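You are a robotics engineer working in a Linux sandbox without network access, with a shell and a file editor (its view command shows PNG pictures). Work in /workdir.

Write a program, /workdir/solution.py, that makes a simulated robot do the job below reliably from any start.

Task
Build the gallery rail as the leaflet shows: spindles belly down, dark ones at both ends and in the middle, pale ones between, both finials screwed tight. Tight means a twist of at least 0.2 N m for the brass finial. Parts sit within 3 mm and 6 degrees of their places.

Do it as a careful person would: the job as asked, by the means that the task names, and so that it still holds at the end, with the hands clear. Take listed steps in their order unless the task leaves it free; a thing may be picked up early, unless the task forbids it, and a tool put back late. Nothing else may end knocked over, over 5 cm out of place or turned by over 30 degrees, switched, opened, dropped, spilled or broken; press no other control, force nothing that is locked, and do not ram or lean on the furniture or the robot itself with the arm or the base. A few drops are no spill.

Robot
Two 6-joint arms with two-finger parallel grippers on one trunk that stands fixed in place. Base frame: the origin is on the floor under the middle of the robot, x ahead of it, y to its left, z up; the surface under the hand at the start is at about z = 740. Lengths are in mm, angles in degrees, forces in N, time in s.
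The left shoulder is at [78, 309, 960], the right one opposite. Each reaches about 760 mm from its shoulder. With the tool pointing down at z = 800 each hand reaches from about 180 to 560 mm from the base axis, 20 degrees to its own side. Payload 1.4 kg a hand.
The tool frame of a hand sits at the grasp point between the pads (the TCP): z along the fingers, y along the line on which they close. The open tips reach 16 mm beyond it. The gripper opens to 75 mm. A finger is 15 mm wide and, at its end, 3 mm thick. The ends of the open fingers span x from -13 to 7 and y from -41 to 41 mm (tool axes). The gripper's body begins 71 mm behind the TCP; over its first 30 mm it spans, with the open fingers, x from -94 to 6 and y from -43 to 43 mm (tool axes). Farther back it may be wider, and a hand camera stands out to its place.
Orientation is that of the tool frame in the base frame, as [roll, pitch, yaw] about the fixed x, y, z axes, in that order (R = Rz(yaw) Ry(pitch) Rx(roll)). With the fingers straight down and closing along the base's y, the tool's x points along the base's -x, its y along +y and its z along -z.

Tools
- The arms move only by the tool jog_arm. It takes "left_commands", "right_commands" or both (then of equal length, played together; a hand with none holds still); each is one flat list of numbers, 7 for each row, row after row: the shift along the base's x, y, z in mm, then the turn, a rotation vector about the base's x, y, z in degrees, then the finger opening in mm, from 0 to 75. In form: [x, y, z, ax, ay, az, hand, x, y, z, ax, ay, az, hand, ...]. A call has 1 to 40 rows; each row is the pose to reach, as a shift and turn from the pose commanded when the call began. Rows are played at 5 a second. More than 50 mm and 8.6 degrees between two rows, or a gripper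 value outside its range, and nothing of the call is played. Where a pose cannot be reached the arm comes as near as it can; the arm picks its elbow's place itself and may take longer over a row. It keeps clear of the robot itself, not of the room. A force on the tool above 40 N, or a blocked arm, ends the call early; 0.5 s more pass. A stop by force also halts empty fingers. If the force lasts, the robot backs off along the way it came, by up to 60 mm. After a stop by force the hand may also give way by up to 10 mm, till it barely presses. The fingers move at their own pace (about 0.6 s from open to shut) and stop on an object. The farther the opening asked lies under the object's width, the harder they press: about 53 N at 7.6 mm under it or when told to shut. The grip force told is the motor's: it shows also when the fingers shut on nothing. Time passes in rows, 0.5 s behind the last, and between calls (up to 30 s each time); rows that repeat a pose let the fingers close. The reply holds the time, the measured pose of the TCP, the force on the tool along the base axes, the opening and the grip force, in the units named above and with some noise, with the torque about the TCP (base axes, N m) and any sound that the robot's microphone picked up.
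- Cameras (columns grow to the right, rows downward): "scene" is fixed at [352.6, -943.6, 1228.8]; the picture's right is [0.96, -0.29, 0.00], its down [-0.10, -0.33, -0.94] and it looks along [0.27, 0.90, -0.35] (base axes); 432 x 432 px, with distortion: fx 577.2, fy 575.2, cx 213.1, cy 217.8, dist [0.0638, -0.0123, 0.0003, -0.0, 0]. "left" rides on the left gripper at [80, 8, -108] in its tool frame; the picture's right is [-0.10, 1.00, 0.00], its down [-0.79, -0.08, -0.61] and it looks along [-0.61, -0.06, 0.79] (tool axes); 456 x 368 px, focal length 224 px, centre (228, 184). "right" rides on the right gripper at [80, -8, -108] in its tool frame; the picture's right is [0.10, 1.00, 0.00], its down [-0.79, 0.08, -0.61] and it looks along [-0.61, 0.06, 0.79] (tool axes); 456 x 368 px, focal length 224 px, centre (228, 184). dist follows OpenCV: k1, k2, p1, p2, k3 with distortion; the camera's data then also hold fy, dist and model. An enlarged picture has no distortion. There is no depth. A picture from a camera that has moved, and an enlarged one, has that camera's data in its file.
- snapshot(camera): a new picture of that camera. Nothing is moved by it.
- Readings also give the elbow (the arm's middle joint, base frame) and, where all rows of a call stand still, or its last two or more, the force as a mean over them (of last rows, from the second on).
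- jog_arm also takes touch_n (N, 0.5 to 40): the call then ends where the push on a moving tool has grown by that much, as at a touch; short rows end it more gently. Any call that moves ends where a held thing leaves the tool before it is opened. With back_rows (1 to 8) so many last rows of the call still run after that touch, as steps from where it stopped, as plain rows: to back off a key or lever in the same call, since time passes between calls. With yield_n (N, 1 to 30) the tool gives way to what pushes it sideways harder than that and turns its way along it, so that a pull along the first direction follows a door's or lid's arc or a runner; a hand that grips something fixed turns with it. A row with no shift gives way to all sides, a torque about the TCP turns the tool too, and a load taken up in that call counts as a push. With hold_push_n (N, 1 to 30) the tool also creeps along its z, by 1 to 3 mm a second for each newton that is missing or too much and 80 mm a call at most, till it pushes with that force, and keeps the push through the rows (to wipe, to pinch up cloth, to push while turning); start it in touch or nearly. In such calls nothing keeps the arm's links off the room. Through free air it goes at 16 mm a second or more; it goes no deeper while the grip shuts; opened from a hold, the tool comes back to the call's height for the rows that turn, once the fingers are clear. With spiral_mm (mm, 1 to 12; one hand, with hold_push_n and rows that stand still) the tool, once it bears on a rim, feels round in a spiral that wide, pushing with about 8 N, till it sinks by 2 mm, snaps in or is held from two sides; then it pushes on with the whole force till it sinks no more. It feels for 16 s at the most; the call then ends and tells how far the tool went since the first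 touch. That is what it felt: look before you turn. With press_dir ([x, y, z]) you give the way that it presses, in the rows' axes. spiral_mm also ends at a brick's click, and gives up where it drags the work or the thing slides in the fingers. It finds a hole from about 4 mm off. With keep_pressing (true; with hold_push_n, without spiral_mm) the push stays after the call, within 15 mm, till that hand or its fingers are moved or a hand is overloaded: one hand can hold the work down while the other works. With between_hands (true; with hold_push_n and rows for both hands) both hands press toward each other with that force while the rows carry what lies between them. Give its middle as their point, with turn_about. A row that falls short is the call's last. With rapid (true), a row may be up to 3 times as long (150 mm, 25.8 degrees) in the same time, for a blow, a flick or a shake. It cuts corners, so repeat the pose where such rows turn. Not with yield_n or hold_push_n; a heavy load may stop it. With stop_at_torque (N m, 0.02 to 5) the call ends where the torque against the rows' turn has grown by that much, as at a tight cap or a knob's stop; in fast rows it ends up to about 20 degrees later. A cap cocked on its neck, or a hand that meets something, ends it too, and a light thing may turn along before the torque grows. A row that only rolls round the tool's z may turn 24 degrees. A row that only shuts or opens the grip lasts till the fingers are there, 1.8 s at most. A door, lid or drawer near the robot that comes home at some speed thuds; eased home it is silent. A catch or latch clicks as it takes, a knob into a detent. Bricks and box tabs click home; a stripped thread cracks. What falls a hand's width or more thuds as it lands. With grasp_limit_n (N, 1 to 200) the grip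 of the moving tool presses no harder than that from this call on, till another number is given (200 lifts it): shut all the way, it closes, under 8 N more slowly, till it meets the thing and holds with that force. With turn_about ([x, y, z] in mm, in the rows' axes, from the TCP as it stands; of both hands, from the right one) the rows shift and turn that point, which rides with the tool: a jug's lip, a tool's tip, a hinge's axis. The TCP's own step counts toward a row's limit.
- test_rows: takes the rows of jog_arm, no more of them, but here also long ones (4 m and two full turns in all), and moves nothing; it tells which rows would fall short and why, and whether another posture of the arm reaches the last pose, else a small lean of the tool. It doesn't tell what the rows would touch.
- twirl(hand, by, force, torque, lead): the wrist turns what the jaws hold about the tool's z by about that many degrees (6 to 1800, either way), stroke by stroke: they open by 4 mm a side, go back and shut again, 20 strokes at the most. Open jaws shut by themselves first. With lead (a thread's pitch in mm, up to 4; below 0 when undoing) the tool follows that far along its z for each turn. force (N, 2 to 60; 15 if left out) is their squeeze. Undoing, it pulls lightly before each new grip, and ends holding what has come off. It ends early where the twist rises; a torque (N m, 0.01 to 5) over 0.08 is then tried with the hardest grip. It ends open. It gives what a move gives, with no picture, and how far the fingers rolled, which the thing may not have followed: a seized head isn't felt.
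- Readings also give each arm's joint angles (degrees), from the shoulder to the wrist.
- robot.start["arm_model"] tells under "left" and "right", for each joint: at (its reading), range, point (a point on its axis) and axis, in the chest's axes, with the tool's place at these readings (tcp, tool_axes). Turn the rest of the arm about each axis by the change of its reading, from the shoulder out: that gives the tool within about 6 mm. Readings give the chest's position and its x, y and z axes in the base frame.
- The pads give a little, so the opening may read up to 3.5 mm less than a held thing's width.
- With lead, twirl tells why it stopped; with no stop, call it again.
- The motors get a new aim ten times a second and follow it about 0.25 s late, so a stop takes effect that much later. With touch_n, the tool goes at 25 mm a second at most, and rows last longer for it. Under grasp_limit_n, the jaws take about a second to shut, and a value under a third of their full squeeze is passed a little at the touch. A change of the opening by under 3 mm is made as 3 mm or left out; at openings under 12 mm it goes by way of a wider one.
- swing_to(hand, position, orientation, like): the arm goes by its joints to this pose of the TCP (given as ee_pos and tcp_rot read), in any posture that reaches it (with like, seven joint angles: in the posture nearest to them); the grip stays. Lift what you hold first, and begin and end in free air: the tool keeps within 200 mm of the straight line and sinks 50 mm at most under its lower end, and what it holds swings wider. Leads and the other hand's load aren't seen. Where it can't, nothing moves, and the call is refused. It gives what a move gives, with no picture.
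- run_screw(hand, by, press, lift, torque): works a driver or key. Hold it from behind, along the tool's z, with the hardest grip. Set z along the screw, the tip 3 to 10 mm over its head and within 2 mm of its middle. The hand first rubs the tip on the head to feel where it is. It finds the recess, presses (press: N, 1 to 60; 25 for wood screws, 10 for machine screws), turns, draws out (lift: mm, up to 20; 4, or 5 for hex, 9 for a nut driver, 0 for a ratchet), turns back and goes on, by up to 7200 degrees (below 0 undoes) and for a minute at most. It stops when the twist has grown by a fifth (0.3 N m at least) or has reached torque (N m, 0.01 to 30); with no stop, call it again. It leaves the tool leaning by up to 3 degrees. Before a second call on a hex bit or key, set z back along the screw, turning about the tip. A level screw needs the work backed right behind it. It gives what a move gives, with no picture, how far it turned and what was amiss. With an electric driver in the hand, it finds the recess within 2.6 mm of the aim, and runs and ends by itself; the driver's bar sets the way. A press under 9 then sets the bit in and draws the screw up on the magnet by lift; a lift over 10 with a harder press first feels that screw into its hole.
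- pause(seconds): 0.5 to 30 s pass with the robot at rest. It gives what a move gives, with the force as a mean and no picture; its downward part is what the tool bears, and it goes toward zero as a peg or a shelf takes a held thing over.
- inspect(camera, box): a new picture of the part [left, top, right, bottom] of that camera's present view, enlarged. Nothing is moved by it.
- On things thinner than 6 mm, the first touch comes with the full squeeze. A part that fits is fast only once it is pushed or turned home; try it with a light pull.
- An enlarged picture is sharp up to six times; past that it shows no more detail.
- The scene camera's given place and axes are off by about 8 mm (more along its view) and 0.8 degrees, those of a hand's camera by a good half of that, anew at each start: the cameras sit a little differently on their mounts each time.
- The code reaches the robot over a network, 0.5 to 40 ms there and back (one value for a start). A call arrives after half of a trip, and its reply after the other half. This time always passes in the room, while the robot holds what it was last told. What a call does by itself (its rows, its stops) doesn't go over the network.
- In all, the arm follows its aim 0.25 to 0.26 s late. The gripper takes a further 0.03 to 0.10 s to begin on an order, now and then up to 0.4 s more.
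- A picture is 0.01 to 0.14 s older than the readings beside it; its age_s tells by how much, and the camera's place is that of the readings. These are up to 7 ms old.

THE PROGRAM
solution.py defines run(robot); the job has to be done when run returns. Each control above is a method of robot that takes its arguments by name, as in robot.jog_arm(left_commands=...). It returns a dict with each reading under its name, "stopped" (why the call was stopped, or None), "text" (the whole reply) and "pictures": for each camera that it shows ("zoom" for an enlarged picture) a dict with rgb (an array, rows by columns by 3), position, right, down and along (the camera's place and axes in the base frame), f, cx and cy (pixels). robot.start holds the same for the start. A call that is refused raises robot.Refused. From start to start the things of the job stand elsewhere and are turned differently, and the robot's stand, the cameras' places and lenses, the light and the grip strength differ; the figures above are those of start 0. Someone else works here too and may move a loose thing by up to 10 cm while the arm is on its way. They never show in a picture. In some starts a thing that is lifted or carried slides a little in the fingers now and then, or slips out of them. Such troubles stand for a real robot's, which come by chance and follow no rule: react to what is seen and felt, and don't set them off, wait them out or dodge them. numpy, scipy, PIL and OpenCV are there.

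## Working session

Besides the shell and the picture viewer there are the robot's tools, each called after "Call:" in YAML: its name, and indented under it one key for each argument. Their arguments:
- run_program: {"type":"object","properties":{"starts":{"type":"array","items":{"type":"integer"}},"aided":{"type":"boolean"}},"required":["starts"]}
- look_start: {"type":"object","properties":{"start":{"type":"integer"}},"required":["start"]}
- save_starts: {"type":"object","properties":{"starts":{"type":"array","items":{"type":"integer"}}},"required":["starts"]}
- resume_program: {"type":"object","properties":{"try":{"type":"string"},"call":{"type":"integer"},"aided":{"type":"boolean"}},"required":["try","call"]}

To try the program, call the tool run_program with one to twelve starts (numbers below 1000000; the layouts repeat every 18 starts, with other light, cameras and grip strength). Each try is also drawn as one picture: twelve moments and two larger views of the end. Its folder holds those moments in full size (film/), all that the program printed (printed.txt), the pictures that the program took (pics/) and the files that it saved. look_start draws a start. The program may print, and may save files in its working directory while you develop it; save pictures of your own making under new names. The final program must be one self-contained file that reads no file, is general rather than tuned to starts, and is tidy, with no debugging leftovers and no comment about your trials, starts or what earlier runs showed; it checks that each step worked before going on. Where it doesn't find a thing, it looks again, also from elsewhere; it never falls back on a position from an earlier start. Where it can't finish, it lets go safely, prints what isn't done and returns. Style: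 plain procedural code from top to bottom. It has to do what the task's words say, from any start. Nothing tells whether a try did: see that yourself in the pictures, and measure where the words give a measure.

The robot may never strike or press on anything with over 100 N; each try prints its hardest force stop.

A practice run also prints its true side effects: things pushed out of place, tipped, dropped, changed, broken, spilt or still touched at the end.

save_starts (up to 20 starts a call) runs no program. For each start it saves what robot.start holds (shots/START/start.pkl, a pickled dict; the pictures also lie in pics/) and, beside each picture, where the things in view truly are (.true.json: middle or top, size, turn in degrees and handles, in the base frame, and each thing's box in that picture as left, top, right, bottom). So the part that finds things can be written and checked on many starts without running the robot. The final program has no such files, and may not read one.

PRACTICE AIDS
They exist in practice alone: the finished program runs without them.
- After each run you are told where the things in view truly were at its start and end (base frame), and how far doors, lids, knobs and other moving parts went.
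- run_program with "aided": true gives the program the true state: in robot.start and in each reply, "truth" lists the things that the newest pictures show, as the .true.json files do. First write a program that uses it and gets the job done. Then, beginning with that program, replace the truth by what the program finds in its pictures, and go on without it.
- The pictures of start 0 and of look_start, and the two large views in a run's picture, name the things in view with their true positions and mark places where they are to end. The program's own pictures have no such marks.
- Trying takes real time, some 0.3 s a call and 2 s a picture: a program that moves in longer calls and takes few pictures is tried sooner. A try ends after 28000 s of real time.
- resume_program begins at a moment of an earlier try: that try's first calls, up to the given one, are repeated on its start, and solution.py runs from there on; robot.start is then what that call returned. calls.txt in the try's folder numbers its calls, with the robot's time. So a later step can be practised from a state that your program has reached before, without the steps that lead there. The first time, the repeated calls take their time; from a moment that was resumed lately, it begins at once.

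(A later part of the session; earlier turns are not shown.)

```bash
cd /workdir && cat src/80_screw.py src/90_main.py; cat dev/hook.py dev/full.py dev/lg.sh
```

```text
# ---------------------------------------------------------------- screwing the finials down

def yaw_of(tool):
    return heading(np.cross(tool[1][:, 1], UP))


def stroke_ends(job, hand, finial, centre):
    """The yaws, from and to, of the least awkward clockwise stroke about an upright line."""
    balls, yaws = cloud(solids(job, finial)), np.arange(165, -166, -15)
    tools = [(centre, tool_rotation(yaw, 0)) for yaw in yaws]
    costs = np.array([pose_cost(job, hand, tool, approach(tool), opening_for("finial"), balls) for tool in tools])
    for steps in (11, 9, 7, 5):
        sums = [costs[first:first + steps + 1].sum() for first in range(len(yaws) - steps)]
        if min(sums) < np.inf:
            return yaws[np.argmin(sums)], yaws[np.argmin(sums) + steps]
    raise Trouble("there is no room to turn a finial")


def roll(job, hand, centre, yaw, step, **options):
    """Turns an upright tool about its point to a yaw, by some degrees a row. Tells why it was stopped."""
    start = yaw + wrap(yaw_of(here(job, hand)) - yaw + 90 * np.sign(step)) - 90 * np.sign(step)
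    yaws = np.r_[np.arange(start, yaw, step), yaw, yaw]
    return play(job, {hand: [motor_pose(job, hand, (centre, tool_rotation(each, 0))) for each in yaws]}, **options)


def centre_on(job, hand, centre):
    for _ in range(4):
        misses = misses_of(job, {hand: (ZERO, centre)})
        if np.linalg.norm(misses[hand][:2]) < 1:
            return
        steer(job, misses, {hand: 0})


def hold_gallery(job, hand):
    """Grips the top rail near one end, so that the gallery can't swing round."""
    top = job["top"]
    grip = end_grip(job, hand, [top["pose"]])
    job["opening"][hand] = opening_for("top")
    fly(job, {hand: above(shifted(compose(top["pose"], grip), 35 * UP))})
    creep(job, {hand: (ZERO, placed(look_at_rail(job, hand, top, 8), grip[0]))}, 2, 1)
    set_fingers(job, {hand: 0})
    if abs(gap(job, hand) + 2 - BOARD["top"][1]) > 4:
        raise Trouble("the top rail was missed")


def twist_of(job, hand):
    """The torque against a clockwise turn, beyond what is read while a finial runs free."""
    return job["reading"][hand + "_ft_torque"][2] - min(0.12, np.median(job["idle"][hand]))


def tighten(job, hand, centre, last, twists):
    """Turns on in small steps, to a last yaw at most, and adds each step's twist to a list. Tells whether it got tight."""
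    for yaw in np.arange(yaw_of(here(job, hand)) - 5, last, -5):
        if play(job, {hand: [motor_pose(job, hand, (centre, tool_rotation(yaw, 0)))] * 2}):
            raise Trouble("the turning of a finial was stopped")
        twists.append(twist_of(job, hand))
        if np.mean(twists[-3:]) > TWIST or np.sum(np.greater(twists, LEAST_TWIST)) > 20:
            return True
    return False


def screw_down(job, finial):
    """Screws a finial home stroke by stroke, the last ones slowly, while the other hand holds the gallery."""
    hand, opening = "left" if finial["seat"][2] > 0 else "right", opening_for("finial")
    centre = seat_pose(job, finial["seat"])[0] + (GRIP_AT["finial"] - 3) * UP
    first, last = stroke_ends(job, hand, finial, centre)
    park(job, [hand])
    hold_gallery(job, OTHER[hand])
    job["opening"][hand] = opening
    fly(job, {hand: (centre + 32 * UP, tool_rotation(first, 0))})
    centre[:2] = on_board("top", look_at_rail(job, hand, job["top"], 10), finial["seat"][2])[:2]
    creep(job, {hand: (ZERO, centre)}, 2, 1)
    snug, twists = finial["turns"] > FINIAL_TURNS, [0.0, 0.0]
    while finial["turns"] < FINIAL_TURNS + 3:
        centre_on(job, hand, centre)
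        set_fingers(job, {hand: 0})
        if abs(gap(job, hand) + 2 - 2 * GRIP_RADIUS["finial"]) > 4:
            finial.update(seen=False, seat=None)
            raise Trouble("a finial was missed")
        before = here(job, hand)
        if snug:
            finial["tight"] = tighten(job, hand, centre - UP, last, twists)
        else:
            stopped = roll(job, hand, centre - 2 * UP, last, -7.5, stop_at_torque=0.15)
            snug = bool(stopped) or twist_of(job, hand) > 0.12
            job["idle"][hand] += [job["reading"][hand + "_ft_torque"][2]] * (not snug)
        after = here(job, hand)
        finial["turns"] += abs(wrap(yaw_of(before) - yaw_of(after) - 90) + 90) / 360
        finial["pose"] = shifted(seat_pose(job, finial["seat"]), -min(finial["turns"], FINIAL_TURNS) * UP)
        if finial["tight"]:
            return let_go(job, {hand: opening, OTHER[hand]: opening_for("top")})
        if not snug:
            # The finial's axis lies about midway between the tool's places before and after half a turn.
            centre[:2] = (before[0] + after[0])[:2] / 2
        relax(job, [hand])
        set_fingers(job, {hand: opening})
        roll(job, hand, centre, first, 7.5)
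    raise Trouble("a finial doesn't get tight")


# ---------------------------------------------------------------- the job

def begin(robot):
    job = {"robot": robot, "reading": dict(robot.start), "opening": dict.fromkeys(HANDS, 75), "lag": dict.fromkeys(HANDS, 0.0),
           "arm": {hand: read_arm(robot.start, hand) for hand in HANDS}, "load": {}, "carried": None, "things": [],
           "idle": {hand: [0.06] for hand in HANDS}}
    job["command"] = {hand: read_pose(job, hand) for hand in HANDS}
    return job


def take_stock(job):
    """Calibrates the arms and finds all things."""
    park(job, HANDS)
    rails, views = calibrate(job)
    for kind, colour, count in KIT:
        for _ in range(count):
            thing = new_thing(job, kind, colour, rails.get(kind))
            if kind in RAILS:
                job[kind] = thing
    for side in (1, -1):
        seat = "rod", None, side * ROD_AT, BOARD["bottom"][2], 0
        new_thing(job, "rod", None, seat_pose(job, seat), job["bottom"], seat)
    survey(job, views)


def build(job):
    """Does the leaflet's steps that are still open."""
    for kind in RAILS:
        if not job[kind]["seen"]:
            raise Trouble(f"the {kind} rail is missing")
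    if on_board("bottom", job["bottom"]["pose"], [-ROD_AT, ROD_AT])[:, 0].max() > WORK_X + 25 and not job["top"]["seat"]:
        if job["carried"]:
            put_away(job)
        draw_near(job)
    for kind in ("post", "spindle"):
        while open_seats(job, kind):
            fit_part(job, kind)
    if open_seats(job, "top"):
        fit_top(job)
    for _ in range(2):
        if not job["carried"]:
            for finial in loose_finials(job):
                screw_down(job, finial)
        if open_seats(job, "finial"):
            fit_part(job, "finial")
    for finial in loose_finials(job):
        screw_down(job, finial)


def loose_finials(job):
    return [thing for thing in job["things"] if thing["kind"] == "finial" and thing["seat"] and not thing["tight"]]


def free_hands(job):
    """Opens the hands that carry nothing, lays the top rail back, and lifts both hands clear."""
    relax(job, HANDS)
    if job["carried"] and job["carried"]["kind"] == "top":
        lay_top(job)
    set_fingers(job, {hand: 0 if hand in job["load"] else min(75, gap(job, hand) + 14) for hand in HANDS})
    travel(job, {hand: approach(here(job, hand), job["load"].get(hand)) for hand in HANDS}, 10)


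def left_undone(job):
    steps = [f"{len(open_seats(job, kind))} {name} not set" for kind, name in
             (("post", "post(s)"), ("spindle", "spindle(s)"), ("top", "top rail"), ("finial", "finial(s)")) if open_seats(job, kind)]
    return steps + ["a finial not tight" for _ in loose_finials(job)]


def run(robot):
    job = begin(robot)
    for attempt in range(10):
        try:
            if attempt:
                free_hands(job)
            if job["things"]:
                look_round(job, (0, 10, -10)[attempt % 3])
            else:
                take_stock(job)
            build(job)
            break
        except (Trouble, robot.Refused) as trouble:
            print(f"Looking again: {trouble}.")
    try:
        free_hands(job)
        if job["carried"]:
            put_away(job)
        park(job, HANDS)
    except (Trouble, robot.Refused) as trouble:
        print(f"The hands aren't clear: {trouble}.")
    undone = left_undone(job)
    print("Not done: " + ", ".join(undone) + "." if undone else "The gallery rail is built, and both finials are tight.")

# ======== dev hooks
import pickle,time,traceback,sys,os,glob
np.set_printoptions(precision=2,suppress=True,linewidth=200)
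_OUT=open('out.txt','w'); VIEWS=[]; JOB={}
def log(*a):
    j=JOB.get('job'); print('[%5.0f c%d v%d]'%(j['reading']['time_s'] if j else 0,JOB.get('calls',0),len(VIEWS)),*a,file=_OUT,flush=True)
class Counted:
    def __init__(s,r): s.r=r; s.start=r.start; s.Refused=r.Refused
    def __getattr__(s,n):
        def f(**k):
            r=getattr(s.r,n)(**k)
            JOB['calls']=JOB.get('calls',0)+1
            if r.get('truth'): JOB['truth']=r['truth']
            extra=[l for l in r['text'].split('\n') if not l.startswith(('left_','right_','chest','time_s','taken','left joints','right joints','truth')) and 'times; it has' not in l]
            if extra or r.get('stopped'): log('   <',n,r.get('stopped'),'|'.join(extra)[:400])
            return r
        return f
_begin=begin
def begin(robot):
    JOB['job']=_begin(Counted(robot)); return JOB['job']
_look=look
def look(job,hand,box=None):
    v=_look(job,hand,box); v['n']=len(VIEWS); v['call']=JOB['calls']; w={k:x for k,x in v.items() if k!='rgb'}; w['load']=dict(job['load']); w['solids']=solids(job); VIEWS.append(w); return v
def dump(name='views.pkl',**extra):
    j=JOB['job']
    pickle.dump(dict(views=VIEWS,arm=j['arm'],fits=FITS,**extra),open(name,'wb'))
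def checkpoint(name):
    j=JOB['job']; state={k:x for k,x in j.items() if k!='robot'}; state['reading']={k:x for k,x in j['reading'].items() if k not in('pictures','truth')}
    pickle.dump(state,open('ck_%d.pkl'%JOB['calls'],'wb')); log('CHECKPOINT',name,JOB['calls'])
def restore(robot):
    """finds the checkpoint whose readings match robot.start"""
    for f in sorted(glob.glob('/workdir/runs/*/ck_*.pkl'),reverse=True):
        s=pickle.load(open(f,'rb'))
        if abs(s['reading']['time_s']-robot.start['time_s'])<0.5 and all(np.abs(np.subtract(s['reading'][h+'_ee_pos'],robot.start[h+'_ee_pos'])).max()<6 for h in HANDS):
            s['reading'].update(robot.start)
            s['robot']=Counted(robot); JOB['job']=s; JOB['calls']=int(f.split('ck_')[1][:-4]); log('restored',f); return s
    raise RuntimeError('no checkpoint')
FITS=[]
_fit_outline=fit_outline
def fit_outline(views,kind,pose,freedoms,others=()):
    r=_fit_outline(views,kind,pose,freedoms,others)
    caller=sys._getframe(1).f_code.co_name; c2=sys._getframe(2).f_code.co_name
    stack=[f.name for f in traceback.extract_stack()]
    if 'n' in views[0] and not {'survey','calibrate'}&set(stack):
        for v in views: FITS.append(dict(n=v['n'],camera=v['camera'],tool=v['tool'],beside=v.get('beside',[]),kind=kind,start=pose,pose=r[0],share=r[1],found=r[2],caller=caller,others=list(others),freedoms=freedoms))
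        ref=0 if kind not in BOARD else np.clip((views[0]['tool'][0]-pose[0])@pose[1][:,0],-235,235)*np.eye(3)[0]
        log('    fit',caller,kind,'v%d'%views[0]['n'],'share %.2f n %d'%(r[1],r[2]),'moved',r[0][0]+r[0][1]@(ref+ZERO)-pose[0]-pose[1]@(ref+ZERO),'turn',turn_vector(r[0][1]@pose[1].T))
    return r
def desc(t): return '%s yaw %.0f pitch %.0f'%(t[0].round(1),heading(np.cross(t[1][:,1],UP)),pitch_of(t))
def traced(name,fmt):
    f=globals()[name]
    def g(*a,**k):
        log('>',name,fmt(*a,**k)); return f(*a,**k)
    globals()[name]=g
def show_things(job):
    for t in job['things']: log('  thing',t['kind'],t['colour'],None if t['pose'] is None else (t['pose'][0].round(1),'up' if upright(t['pose']) else 'LYING %.0f'%heading(t['pose'][1][:,2]),round(heading(t['pose'][1][:,0]))),'' if t['seen'] else 'UNSEEN','done' if t['seat'] else '')
_creep=creep; _play=play; TRACK=[]
def play(job,paths,**o):
    r=_play(job,paths,**o)
    if TRACK: TRACK[-1]()
    return r
def creep(job,aims,end,tolerance,slack=0):
    rows=[]
    def f(): rows.append('|'.join('%.1f,%.1f,%.1f'%tuple(placed(here(job,h),p)-q) for h,(p,q) in aims.items()))
    f(); TRACK.append(f); TROWS[0]=rows
    try: r=_creep(job,aims,end,tolerance,slack)
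    finally: TRACK.pop()
    log('    creep',end,r,len(rows),' '.join(rows),'lag',*['%.1f'%sag(job,h) for h in aims]); return r
TROWS=[[]]; _wiggle=wiggle
def wiggle(job,hands,radius):
    TROWS[0].append('W%.1f'%radius); return _wiggle(job,hands,radius)
_ease_up=ease_up
def ease_up(job,hands,height):
    rows=[]; p0={h:here(job,h)[0] for h in hands}
    def f(): rows.append('|'.join('%.1f,%.1f,%.1f'%tuple(here(job,h)[0]-p0[h]) for h in hands))
    TRACK.append(f)
    try: _ease_up(job,hands,height)
    finally: TRACK.pop()
    log('    ease_up',' '.join(rows))
_set_fingers=set_fingers
def set_fingers(job,openings,**o):
    before={h:here(job,h)[0] for h in openings}
    r=_set_fingers(job,openings,**o); log('    fingers',openings,[(before[h].round(1),(here(job,h)[0]-before[h]).round(1),gap(job,h),job['reading'][h+'_grip_force']) for h in openings]); return r
traced('take',lambda job,thing,plan:(plan['hand'],thing['kind'],thing['colour'],desc(plan['tool']),'->',desc(compose(plan['goal'],inverse(plan['held']))),round(plan['cost'],1)))
VERBOSE=[0]
_play2=play
def play(job,paths,**o):
    r=_play2(job,paths,**o)
    if VERBOSE[0]:
        for h,path in paths.items():
            rp=read_pose(job,h); c=job['command'][h]; q=read_joints(job,h); qc,miss=solve_joints(job['arm'][h],c,q)
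            log('      play',h,len(path),'cmd',c[0].round(1),'read-cmd',(rp[0]-c[0]).round(1),turn_vector(rp[1]@c[1].T).round(1),'q',np.array(job['reading'][h+'_joint angles']),'dq',(q-qc).round(2),'F',job['reading'][h+'_force'])
    return r

def after(name,f):
    g=globals()[name]
    def h(*a,**k):
        r=g(*a,**k); f(r,*a,**k); return r
    globals()[name]=h
_Tinit=Trouble.__init__
def _init(s,*a): log('TROUBLE',*a,'@',' < '.join(f.name for f in traceback.extract_stack()[-2:-9:-1] if f.name not in('h','g'))); _Tinit(s,*a)
Trouble.__init__=_init
after('take_stock',lambda r,job:(show_things(job),checkpoint('stock')))
after('look_round',lambda r,job,*a:(show_things(job),checkpoint('round')))
after('draw_near',lambda r,job:checkpoint('drawn'))
after('fit_part',lambda r,job,k:checkpoint(k))
after('fit_top',lambda r,job:checkpoint('top'))
after('screw_down',lambda r,job,f:(log('TIGHT turns %.2f'%f['turns']),checkpoint('tight')))
def _rolled(r,job,hand,centre,yaw,step,**o):
    if step<0: rd=job['reading']; log('    roll',step,'stop' if r else '','miss',(here(job,hand)[0]-centre).round(1),'centre',centre.round(1),'yaw %.1f'%yaw_of(here(job,hand)),'T',rd[hand+'_ft_torque'][2])
after('roll',_rolled)
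_tighten=tighten
def tighten(job,hand,centre,last,tw):
    rows=[]; TRACK.append(lambda:rows.append('%.0f:%.2f(%.0f,%.0f)'%(yaw_of(here(job,hand)),twist_of(job,hand),*(here(job,hand)[0]-centre)[:2])))
    try: return _tighten(job,hand,centre,last,tw)
    finally: TRACK.pop(); log('    tighten idle %.2f'%np.median(job['idle'][hand]),' '.join(rows))
_fit_resting=fit_resting
def fit_resting(views,kind,colour,pose,known,search,turning=0):
    r=_fit_resting(views,kind,colour,pose,known,search,turning); c=sys._getframe(1).f_code.co_name
    if c in('look_again','find_in_seats') or sys._getframe(2).f_code.co_name=='fit_part': log('    resting',c,kind,colour,'fit %.2f'%r[1])
    return r
_run=run
def run(robot):
    try: _run(robot)
    except Exception: log(traceback.format_exc()); print('CRASH',traceback.format_exc()[-300:])
    dump()

#!/bin/bash
# lg.sh RUN [from] [to] : log lines by robot time, without bulk
f=$(ls -d /workdir/runs/$1* | head -1)/out.txt
awk -v a=${2:-0} -v b=${3:-99999} '{t=$0; sub(/^\[ */,"",t); t=t+0; if($0 !~ /^\[/ || (t>=a && t<=b)) print}' $f | grep -v "  thing" | cut -c1-${W:-220}
```

```bash
cd /workdir && W=330 dev/lg.sh 036_start41 895 1035
```

```text
[  900 c883 v162]     creep 5 True 9 -4.3,-2.2,14.9 -2.1,-0.9,13.8 -0.5,-0.2,9.4 0.6,0.2,7.1 0.5,0.1,6.7 1.0,-0.3,5.5 0.3,-0.0,5.9 -0.1,-0.2,5.5 -0.4,-0.4,3.3 lag -1.7
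[  900 c885 v164]     fit sight top v162 share 0.86 n 117 moved [-0.75 -0.87  0.3 ] turn [ 0.    0.   -0.06]
[  900 c885 v164]     fit sight top v163 share 0.87 n 96 moved [ 0.6  -0.83  0.45] turn [ 0.    0.   -0.18]
[  900 c885 v164]     fit fit_load finial v162 share 0.76 n 112 moved [-0.01 -0.28  0.18] turn [-1.1   0.04 -0.01]
[  950 c939 v164]     creep -2.5 False 59 -0.6,-0.6,3.4 -0.6,-0.6,3.4 -0.8,-0.3,3.3 -0.8,-0.3,3.3 0.5,1.0,3.4 0.6,1.1,3.4 0.6,1.1,3.3 0.2,1.2,2.2 0.0,1.2,2.0 -0.8,-0.1,-0.0 -1.0,-0.2,-0.1 -0.6,-0.4,-0.4 -0.3,-0.4,-0.2 0.0,-0.8,-0.3 0.7,-0.5,-0.4 0.7,-0.5,-0.1 0.7,-0.5,-0.2 -0.3,-0.6,-0.0 -0.6,-0.4,0.3 -0.6,-0.4,0.2 -0.4,-0.1,1.1
[  956 c947 v164]     ease_up 0.3,0.1,0.5 -0.4,-0.2,0.9 -2.4,-0.9,1.2 -2.8,-1.0,1.5 -2.8,-0.8,1.9 -1.6,-0.3,4.1 -0.5,-0.1,6.6 -0.4,0.0,10.0
[  958 c950 v166]     fit sight top v164 share 0.50 n 66 moved [-2.83 -5.74  2.2 ] turn [0.   0.   0.19]
[  958 c950 v166]     fit sight top v165 share 0.14 n 15 moved [ 7.17 -4.16  4.58] turn [0.   0.   0.21]
[  958 c950 v166] TROUBLE the place for a finial can't be made out @ sight < set_in < fit_part < build < run < run
[  960 c952 v166]     fingers {'left': 0, 'right': 60.2} [(array([424.5, 269.3, 877.1]), array([-0.2, -0.1, -0.3]), 24.6, 54.3), (array([ 263.9,  134.1, 1002.2]), array([ 0.2, -1.1, -1.6]), 60.3, 0.0)]
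[ 1029 c1003 v194] CHECKPOINT round 1003
[ 1029 c1003 v194] TROUBLE the bottom rail is missing @ build < run < run < <module> < _run_code < _run_module_as_main
[ 1034 c1005 v194]     fingers {'left': 0, 'right': 14.0} [(array([275. , 441.2, 994.1]), array([-0.3, -0.3,  0.1]), 26.1, 55.1), (array([ 417.4, -172.3,  965.7]), array([ 0.3, -0.2,  0.1]), 14.1, 0.1)]
```

```bash
cd /workdir && W=420 dev/lg.sh 036_start52 1043 1160; ls runs/036_start52 runs/036_start41
```

```text
[ 1043 c966 v160] TIGHT turns 6.33
[ 1043 c966 v160] CHECKPOINT tight 966
[ 1043 c966 v160] > take ('right', 'finial', 'brass', '[ 396.7 -470.8  759. ] yaw -76 pitch -15', '->', '[ 424.  -264.8  873. ] yaw 0 pitch 75', np.float64(13.9))
[ 1051 c969 v161]     fit fit_resting finial v160 share 0.88 n 106 moved [-1.21 -0.53  0.  ] turn [ 0.   -0.    0.36]
[ 1051 c969 v161]     resting look_again finial brass fit 0.83
[ 1053 c971 v162]     fit fit_resting finial v161 share 0.58 n 75 moved [ 0.99 -0.56  0.  ] turn [ 0.   -0.   -0.22]
[ 1053 c971 v162]     resting look_again finial brass fit 0.66
[ 1058 c978 v162]     creep 2 True 8 1.5,2.4,15.8 -0.0,2.0,8.9 -1.0,1.3,4.7 0.2,0.2,3.7 0.0,-0.3,3.3 -0.3,-0.2,2.7 0.0,-0.1,2.0 -0.3,-0.2,0.9 lag 5.6
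[ 1060 c979 v162]     fingers {'right': 0} [(array([ 396.3, -472. ,  759.9]), array([ 0.1,  0.2, -0.1]), 24.6, 54.2)]
[ 1062 c982 v162]     ease_up 0.0,-0.2,0.4 -0.6,0.4,1.1 -1.3,1.0,3.3
[ 1071 c987 v164]     fit sight top v162 share 0.96 n 51 moved [-0.07  0.2   1.51] turn [ 0.    0.   -0.03]
[ 1071 c987 v164]     fit sight top v163 share 0.83 n 99 moved [-1.15 -0.17  0.23] turn [0.   0.   0.13]
[ 1071 c987 v164]     fit fit_load finial v162 share 0.87 n 118 moved [-3.86 -0.37 -0.33] turn [ 0.53  3.14 -0.03]
[ 1075 c993 v164]     creep 5 True 7 -6.0,0.7,16.0 -3.8,0.8,9.9 -4.1,0.2,5.8 -1.0,0.2,7.8 0.0,0.1,7.2 0.2,0.0,6.5 0.5,0.0,4.8 lag -3.7
[ 1075 c995 v166]     fit sight top v164 share 0.76 n 38 moved [-0.18  0.05  1.37] turn [ 0.  0. -0.]
[ 1075 c995 v166]     fit sight top v165 share 0.86 n 106 moved [-0.88 -0.17  0.27] turn [0.   0.   0.12]
[ 1075 c995 v166]     fit fit_load finial v164 share 0.89 n 117 moved [-0.27  0.04 -0.27] turn [-0.22 -0.81  0.02]
[ 1086 c1010 v166]     creep -2.5 True 16 0.3,0.2,4.7 1.2,0.1,4.1 1.3,-0.2,4.0 0.3,0.0,2.5 -0.0,0.3,1.1 -0.5,-0.2,-0.6 0.0,-0.0,-1.8 0.3,0.1,-1.8 0.5,0.3,-1.7 0.5,0.3,-1.7 -0.3,0.2,-2.1 -0.2,-0.1,-2.1 0.5,-0.5,-2.1 1.5,0.0,-1.9 1.5,-0.2,-2.0 -0.1,0.4,-2.5 lag 3.7
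[ 1090 c1015 v166]     creep 1.5 True 6 -0.1,0.4,2.5 0.2,-0.1,2.4 0.9,-0.1,2.8 1.6,0.4,2.7 1.3,0.6,2.6 0.7,0.5,2.7 lag 9.7
[ 1094 c1019 v166]    < jog_arm None heard: thud
[ 1096 c1019 v166]     fingers {'right': 40.0} [(array([ 428.9, -263.6,  878.2]), array([0.7, 0.4, 1.5]), 39.6, 0.0)]
[ 1096 c1020 v166]    < jog_arm None right hand out of reach, approached as far as the arm can: row 9 (row 9: joint 3 at its end (1 is at the shoulder); short by 12.0 mm and 0.0 degrees)
[ 1100 c1023 v168]     fit fit_resting finial v166 share 0.11 n 15 moved [-0.57  2.48  0.  ] turn [0. 0. 0.]
[ 1100 c1023 v168]     resting <genexpr> finial brass fit 0.00
[ 1100 c1023 v168]     fit fit_resting finial v167 share 0.26 n 29 moved [ 1.17 -2.95  0.  ] turn [0. 0. 0.]
[ 1100 c1023 v168]     resting <genexpr> finial brass fit 0.00
[ 1100 c1023 v168] TROUBLE a finial doesn't stand in its seat @ fit_part < build < run < run < <module> < _run_code
[ 1102 c1025 v168]     fingers {'left': 53.6, 'right': 53.6} [(array([ 396.2,   26.4, 1042.7]), array([0.1, 0.1, 0.1]), 53.4, 0.1), (array([ 313.5, -261.8,  948.9]), array([-0.4,  0.1, -1. ]), 53.4, 0.0)]
[ 1102 c1026 v168]    < jog_arm None right hand out of reach, approached as far as the arm can: row 7 (row 7: the arm would meet the robot's body; short by 3.0 mm and 2.0 degrees)
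[ 1104 c1027 v168]    < jog_arm None right hand out of reach, approached as far as the arm can: row 1 (row 1: the arm would meet the robot's body; short by 3.0 mm and 3.0 degrees)
[ 1104 c1028 v168]    < jog_arm None right hand out of reach, approached as far as the arm can: row 1 (row 1: the arm would meet the robot's body; short by 3.0 mm and 3.0 degrees)
[ 1105 c1029 v168]    < jog_arm None right hand out of reach, approached as far as the arm can: row 1 (row 1: the arm would meet the robot's body; short by 23.0 mm and 7.0 degrees)
[ 1106 c1030 v168]    < jog_arm None right hand out of reach, approached as far as the arm can: row 1 (row 1: the arm would meet the robot's body; short by 23.0 mm and 7.0 degrees)
[ 1106 c1031 v168]    < jog_arm None right hand out of reach, approached as far as the arm can: row 1 (row 1: the arm would meet the robot's body; short by 24.0 mm and 7.0 degrees)
[ 1156 c1074 v196]     resting find_in_seats finial brass fit 0.00
[ 1156 c1074 v196] CHECKPOINT round 1074
[ 1156 c1074 v196] TROUBLE a finial can't be gripped where it is @ bring < fit_part < build < run < run < <module>
runs/036_start41:
calls.txt
ck_1003.pkl
ck_1053.pkl
ck_1105.pkl
ck_1155.pkl
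ck_1204.pkl
ck_1256.pkl
ck_1305.pkl
ck_1354.pkl
ck_1406.pkl
ck_174.pkl
ck_234.pkl
ck_302.pkl
ck_352.pkl
ck_406.pkl
ck_467.pkl
ck_533.pkl
ck_592.pkl
ck_647.pkl
ck_697.pkl
ck_756.pkl
ck_806.pkl
ck_91.pkl
film
film.png
out.txt
pics
printed.txt
solution.py
views.pkl

runs/036_start52:
calls.txt
ck_1074.pkl
ck_1121.pkl
ck_114.pkl
ck_1168.pkl
ck_1215.pkl
ck_1262.pkl
ck_1309.pkl
ck_1356.pkl
ck_1403.pkl
ck_1450.pkl
ck_187.pkl
ck_260.pkl
ck_319.pkl
ck_378.pkl
ck_438.pkl
ck_490.pkl
ck_543.pkl
ck_602.pkl
ck_656.pkl
ck_713.pkl
ck_765.pkl
ck_815.pkl
ck_91.pkl
ck_966.pkl
film
film.png
out.txt
pics
printed.txt
solution.py
views.pkl
```

```bash
cd /workdir && W=1500 dev/lg.sh 036_start41 850 958 | cut -c1-1500; cat dev/fits.py; S=1 python3 dev/fits.py 036_start41 160 161 162 163 164 165
```

```text
[  852 c831 v158]     creep 5 True 7 -3.2,4.6,19.7 -0.2,1.7,12.5 0.1,1.3,9.0 -0.1,0.8,7.4 0.7,0.1,7.0 0.3,-0.1,5.3 0.3,-0.0,4.1 lag -2.6
[  852 c833 v160]     fit sight top v158 share 0.81 n 109 moved [-1.25 -1.52  0.49] turn [ 0.    0.   -0.11]
[  852 c833 v160]     fit sight top v159 share 0.84 n 95 moved [ 0.43 -0.32  0.65] turn [ 0.    0.   -0.13]
[  852 c833 v160]     fit fit_load finial v158 share 0.79 n 120 moved [0.34 0.46 0.24] turn [ 0.66 -0.71 -0.04]
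[  890 c867 v160]     creep -2.5 False 40 0.5,0.5,4.2 0.5,0.5,4.3 0.1,-0.0,2.7 -0.5,-0.4,0.7 -0.6,-0.4,1.0 -0.3,-0.3,-0.2 -0.3,-0.3,-0.2 0.2,-0.1,-0.6 0.1,-0.0,-0.9 0.5,-0.0,-1.0 0.7,0.5,-1.2 0.9,0.4,-1.3 1.0,0.4,-1.2 0.7,0.4,-1.0 -0.0,-0.2,-1.1 -0.0,-0.2,-1.2 -0.1,-0.2,-1.3 0.3,-0.5,-1.2 0.1,-0.5,-1.5 0.2,-0.6,-1.5 0.2,-0.6,-1.5 0.2,-0.6,-1.5 0.2,-0.2,-1.5 0.2,0.1,-1.5 0.4,0.1,-1.6 W1.5 1.1,0.3,-1.4 1.0,0.4,-1.5 W2.0 0.9,0.8,-2.0 1.0,0.8,-1.4 W2.5 0.3,0.1,-1.5 0.3,0.1,-1.5 W3.0 -0.6,0.4,-1.7 -0.5,0.4,-1.6 W4.0 0.7,0.7,-1.8 1.0,-0.4,-1.5 lag 12.1
[  893 c872 v160]     ease_up -0.1,-0.1,0.2 -0.2,-0.1,0.6 -1.3,-0.4,1.0 -3.2,-0.6,1.4 -1.9,-0.3,5.1
[  894 c875 v162]     fit sight top v160 share 0.86 n 132 moved [-0.84 -0.77  0.18] turn [ 0.    0.   -0.11]
[  894 c875 v162]     fit sight top v161 share 0.84 n 86 moved [ 0.72 -0.83  0.55] turn [ 0.    0.   -0.16]
[  894 c875 v162]     fit fit_load finial v160 share 0.87 n 129 moved [-0.37 -0.4  -0.21] turn [-0.65  0.71  0.01]
[  900 c883 v162]     creep 5 True 9 -4.3,-2.2,14.9 -2.1,-0.9,13.8 -0.5,-0.2,9.4 0.6,0.2,7.1 0.5,0.1,6.7 1.0,-0.3,5.5 0.3,-0.0,5.9 -0.1,-0.2,5.5 -0.4,-0.4,3.3 lag -1.7
[  900 c885 v164]     fit sight top v162 share 0.86 n 117 moved [-0.75 -0.87  0.3 ] turn [ 0.    0.   -0.06]
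[  900 c885 v164]     fit sight top v163 share 0.87 n 96 moved [ 0.6  -0.83  0.45] turn [ 0.    0.   -0.18]
[  900 c885 v164]     fit fit_load finial v162 share 0.76 n 112 moved [-0.01 -0.28  0.18] turn [-1.1   0.04 -0.01]
[  950 c939 v164]     creep -2.5 False 59 -0.6,-0.6,3.4 -0.6,-0.6,3.4 -0.8,-0.3,3.3 -0.8,-0.3,3.3 0.5,1.0,3.4 0.6,1.1,3.4 0.6,1.1,3.3 0.2,1.2,2.2 0.0,1.2,2.0 -0.8,-0.1,-0.0 -1.0,-0.2,-0.1 -0.6,-0.4,-0.4 -0.3,-0.4,-0.2 0.0,-0.8,-0.3 0.7,-0.5,-0.4 0.7,-0.5,-0.1 0.7,-0.5,-0.2 -0.3,-0.6,-0.0 -0.6,-0.4,0.3 -0.6,-0.4,0.2 -0.4,-0.1,1.1 -0.1,0.0,0.7 -0.1,0.5,-0.7 1.0,0.9,-0.7 2.5,1.3,-0.4 1.7,0.7,-0.2 1.1,0.5,-0.7 0.2,0.0,-0.4 -0.7,-0.5,-0.8 -0.8,-0.5,-0.8 -0.7,-0.4,-0.7 -0.7,-0.4,-0.7 -0.3,-0.2,-0.8 -0.3,-0.3,-0.8 1.1,0.3,-0.8 0.7,0.4,-0.7 0.8,0.4,-0.7 0.9,0.3,-0.5 0.8,0.2,-0.6 0.8,0.2,-0.7 0.5,-0.2,-0.6 0.4,-0.2,-0.9 0.1,-0.2,-0.9 0.2,-0.2,-0.9 0.2,-0.2,-1.1 -0.0,0.2,-1.4 0.3,0.2,-1.3 W1.5 0.3,-0.1,-1.2 0.3,0.2,-1.5 W2.0 0.6,0.3,-1.3 0.4,0.2,-1.3 W2.5 0.6,0.1,-1.4 0.6,0.2,-1.3 W3.0 -0.5,-0.1,-6.5 -0.5,-0.1,-6.5 lag 6.1
[  956 c947 v164]     ease_up 0.3,0.1,0.5 -0.4,-0.2,0.9 -2.4,-0.9,1.2 -2.8,-1.0,1.5 -2.8,-0.8,1.9 -1.6,-0.3,4.1 -0.5,-0.1,6.6 -0.4,0.0,10.0
[  958 c950 v166]     fit sight top v164 share 0.50 n 66 moved [-2.83 -5.74  2.2 ] turn [0.   0.   0.19]
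[  958 c950 v166]     fit sight top v165 share 0.14 n 15 moved [ 7.17 -4.16  4.58] turn [0.   0.   0.21]
[  958 c950 v166] TROUBLE the place for a finial can't be made out @ sight < set_in < fit_part < build < run < run
exec(open('dev/lib.py').read())
run=glob.glob('runs/%s*'%sys.argv[1])[0]; d=load(run); ims=[]
scale=float(os.environ.get('S',1.3))
for n in map(int,sys.argv[2:]):
    v=get(d,n,False); im=cv2.resize(np.ascontiguousarray(v['rgb']),None,fx=scale,fy=scale,interpolation=cv2.INTER_CUBIC)
    if not os.environ.get('RAW'):
      for k,f in enumerate(x for x in d['fits'] if x['n']==n):
        v=dict(v,camera=f['camera'],tool=f['tool'],beside=f['beside']); v.pop('free',0)
        pts,_=visible_outline(v,f['kind'],f['pose'],f['others'])
        for u in project(v,pts)[0]: cv2.circle(im,tuple(int(x) for x in np.round(((u+.5)*scale-.5)*16)),12,[(0,255,0),(255,0,255),(0,255,255),(255,255,0)][k%4],-1,cv2.LINE_AA,4)
    ims.append(label(im,n))
sheet(ims,'out/fits.png',int(os.environ.get('C',3)))
```

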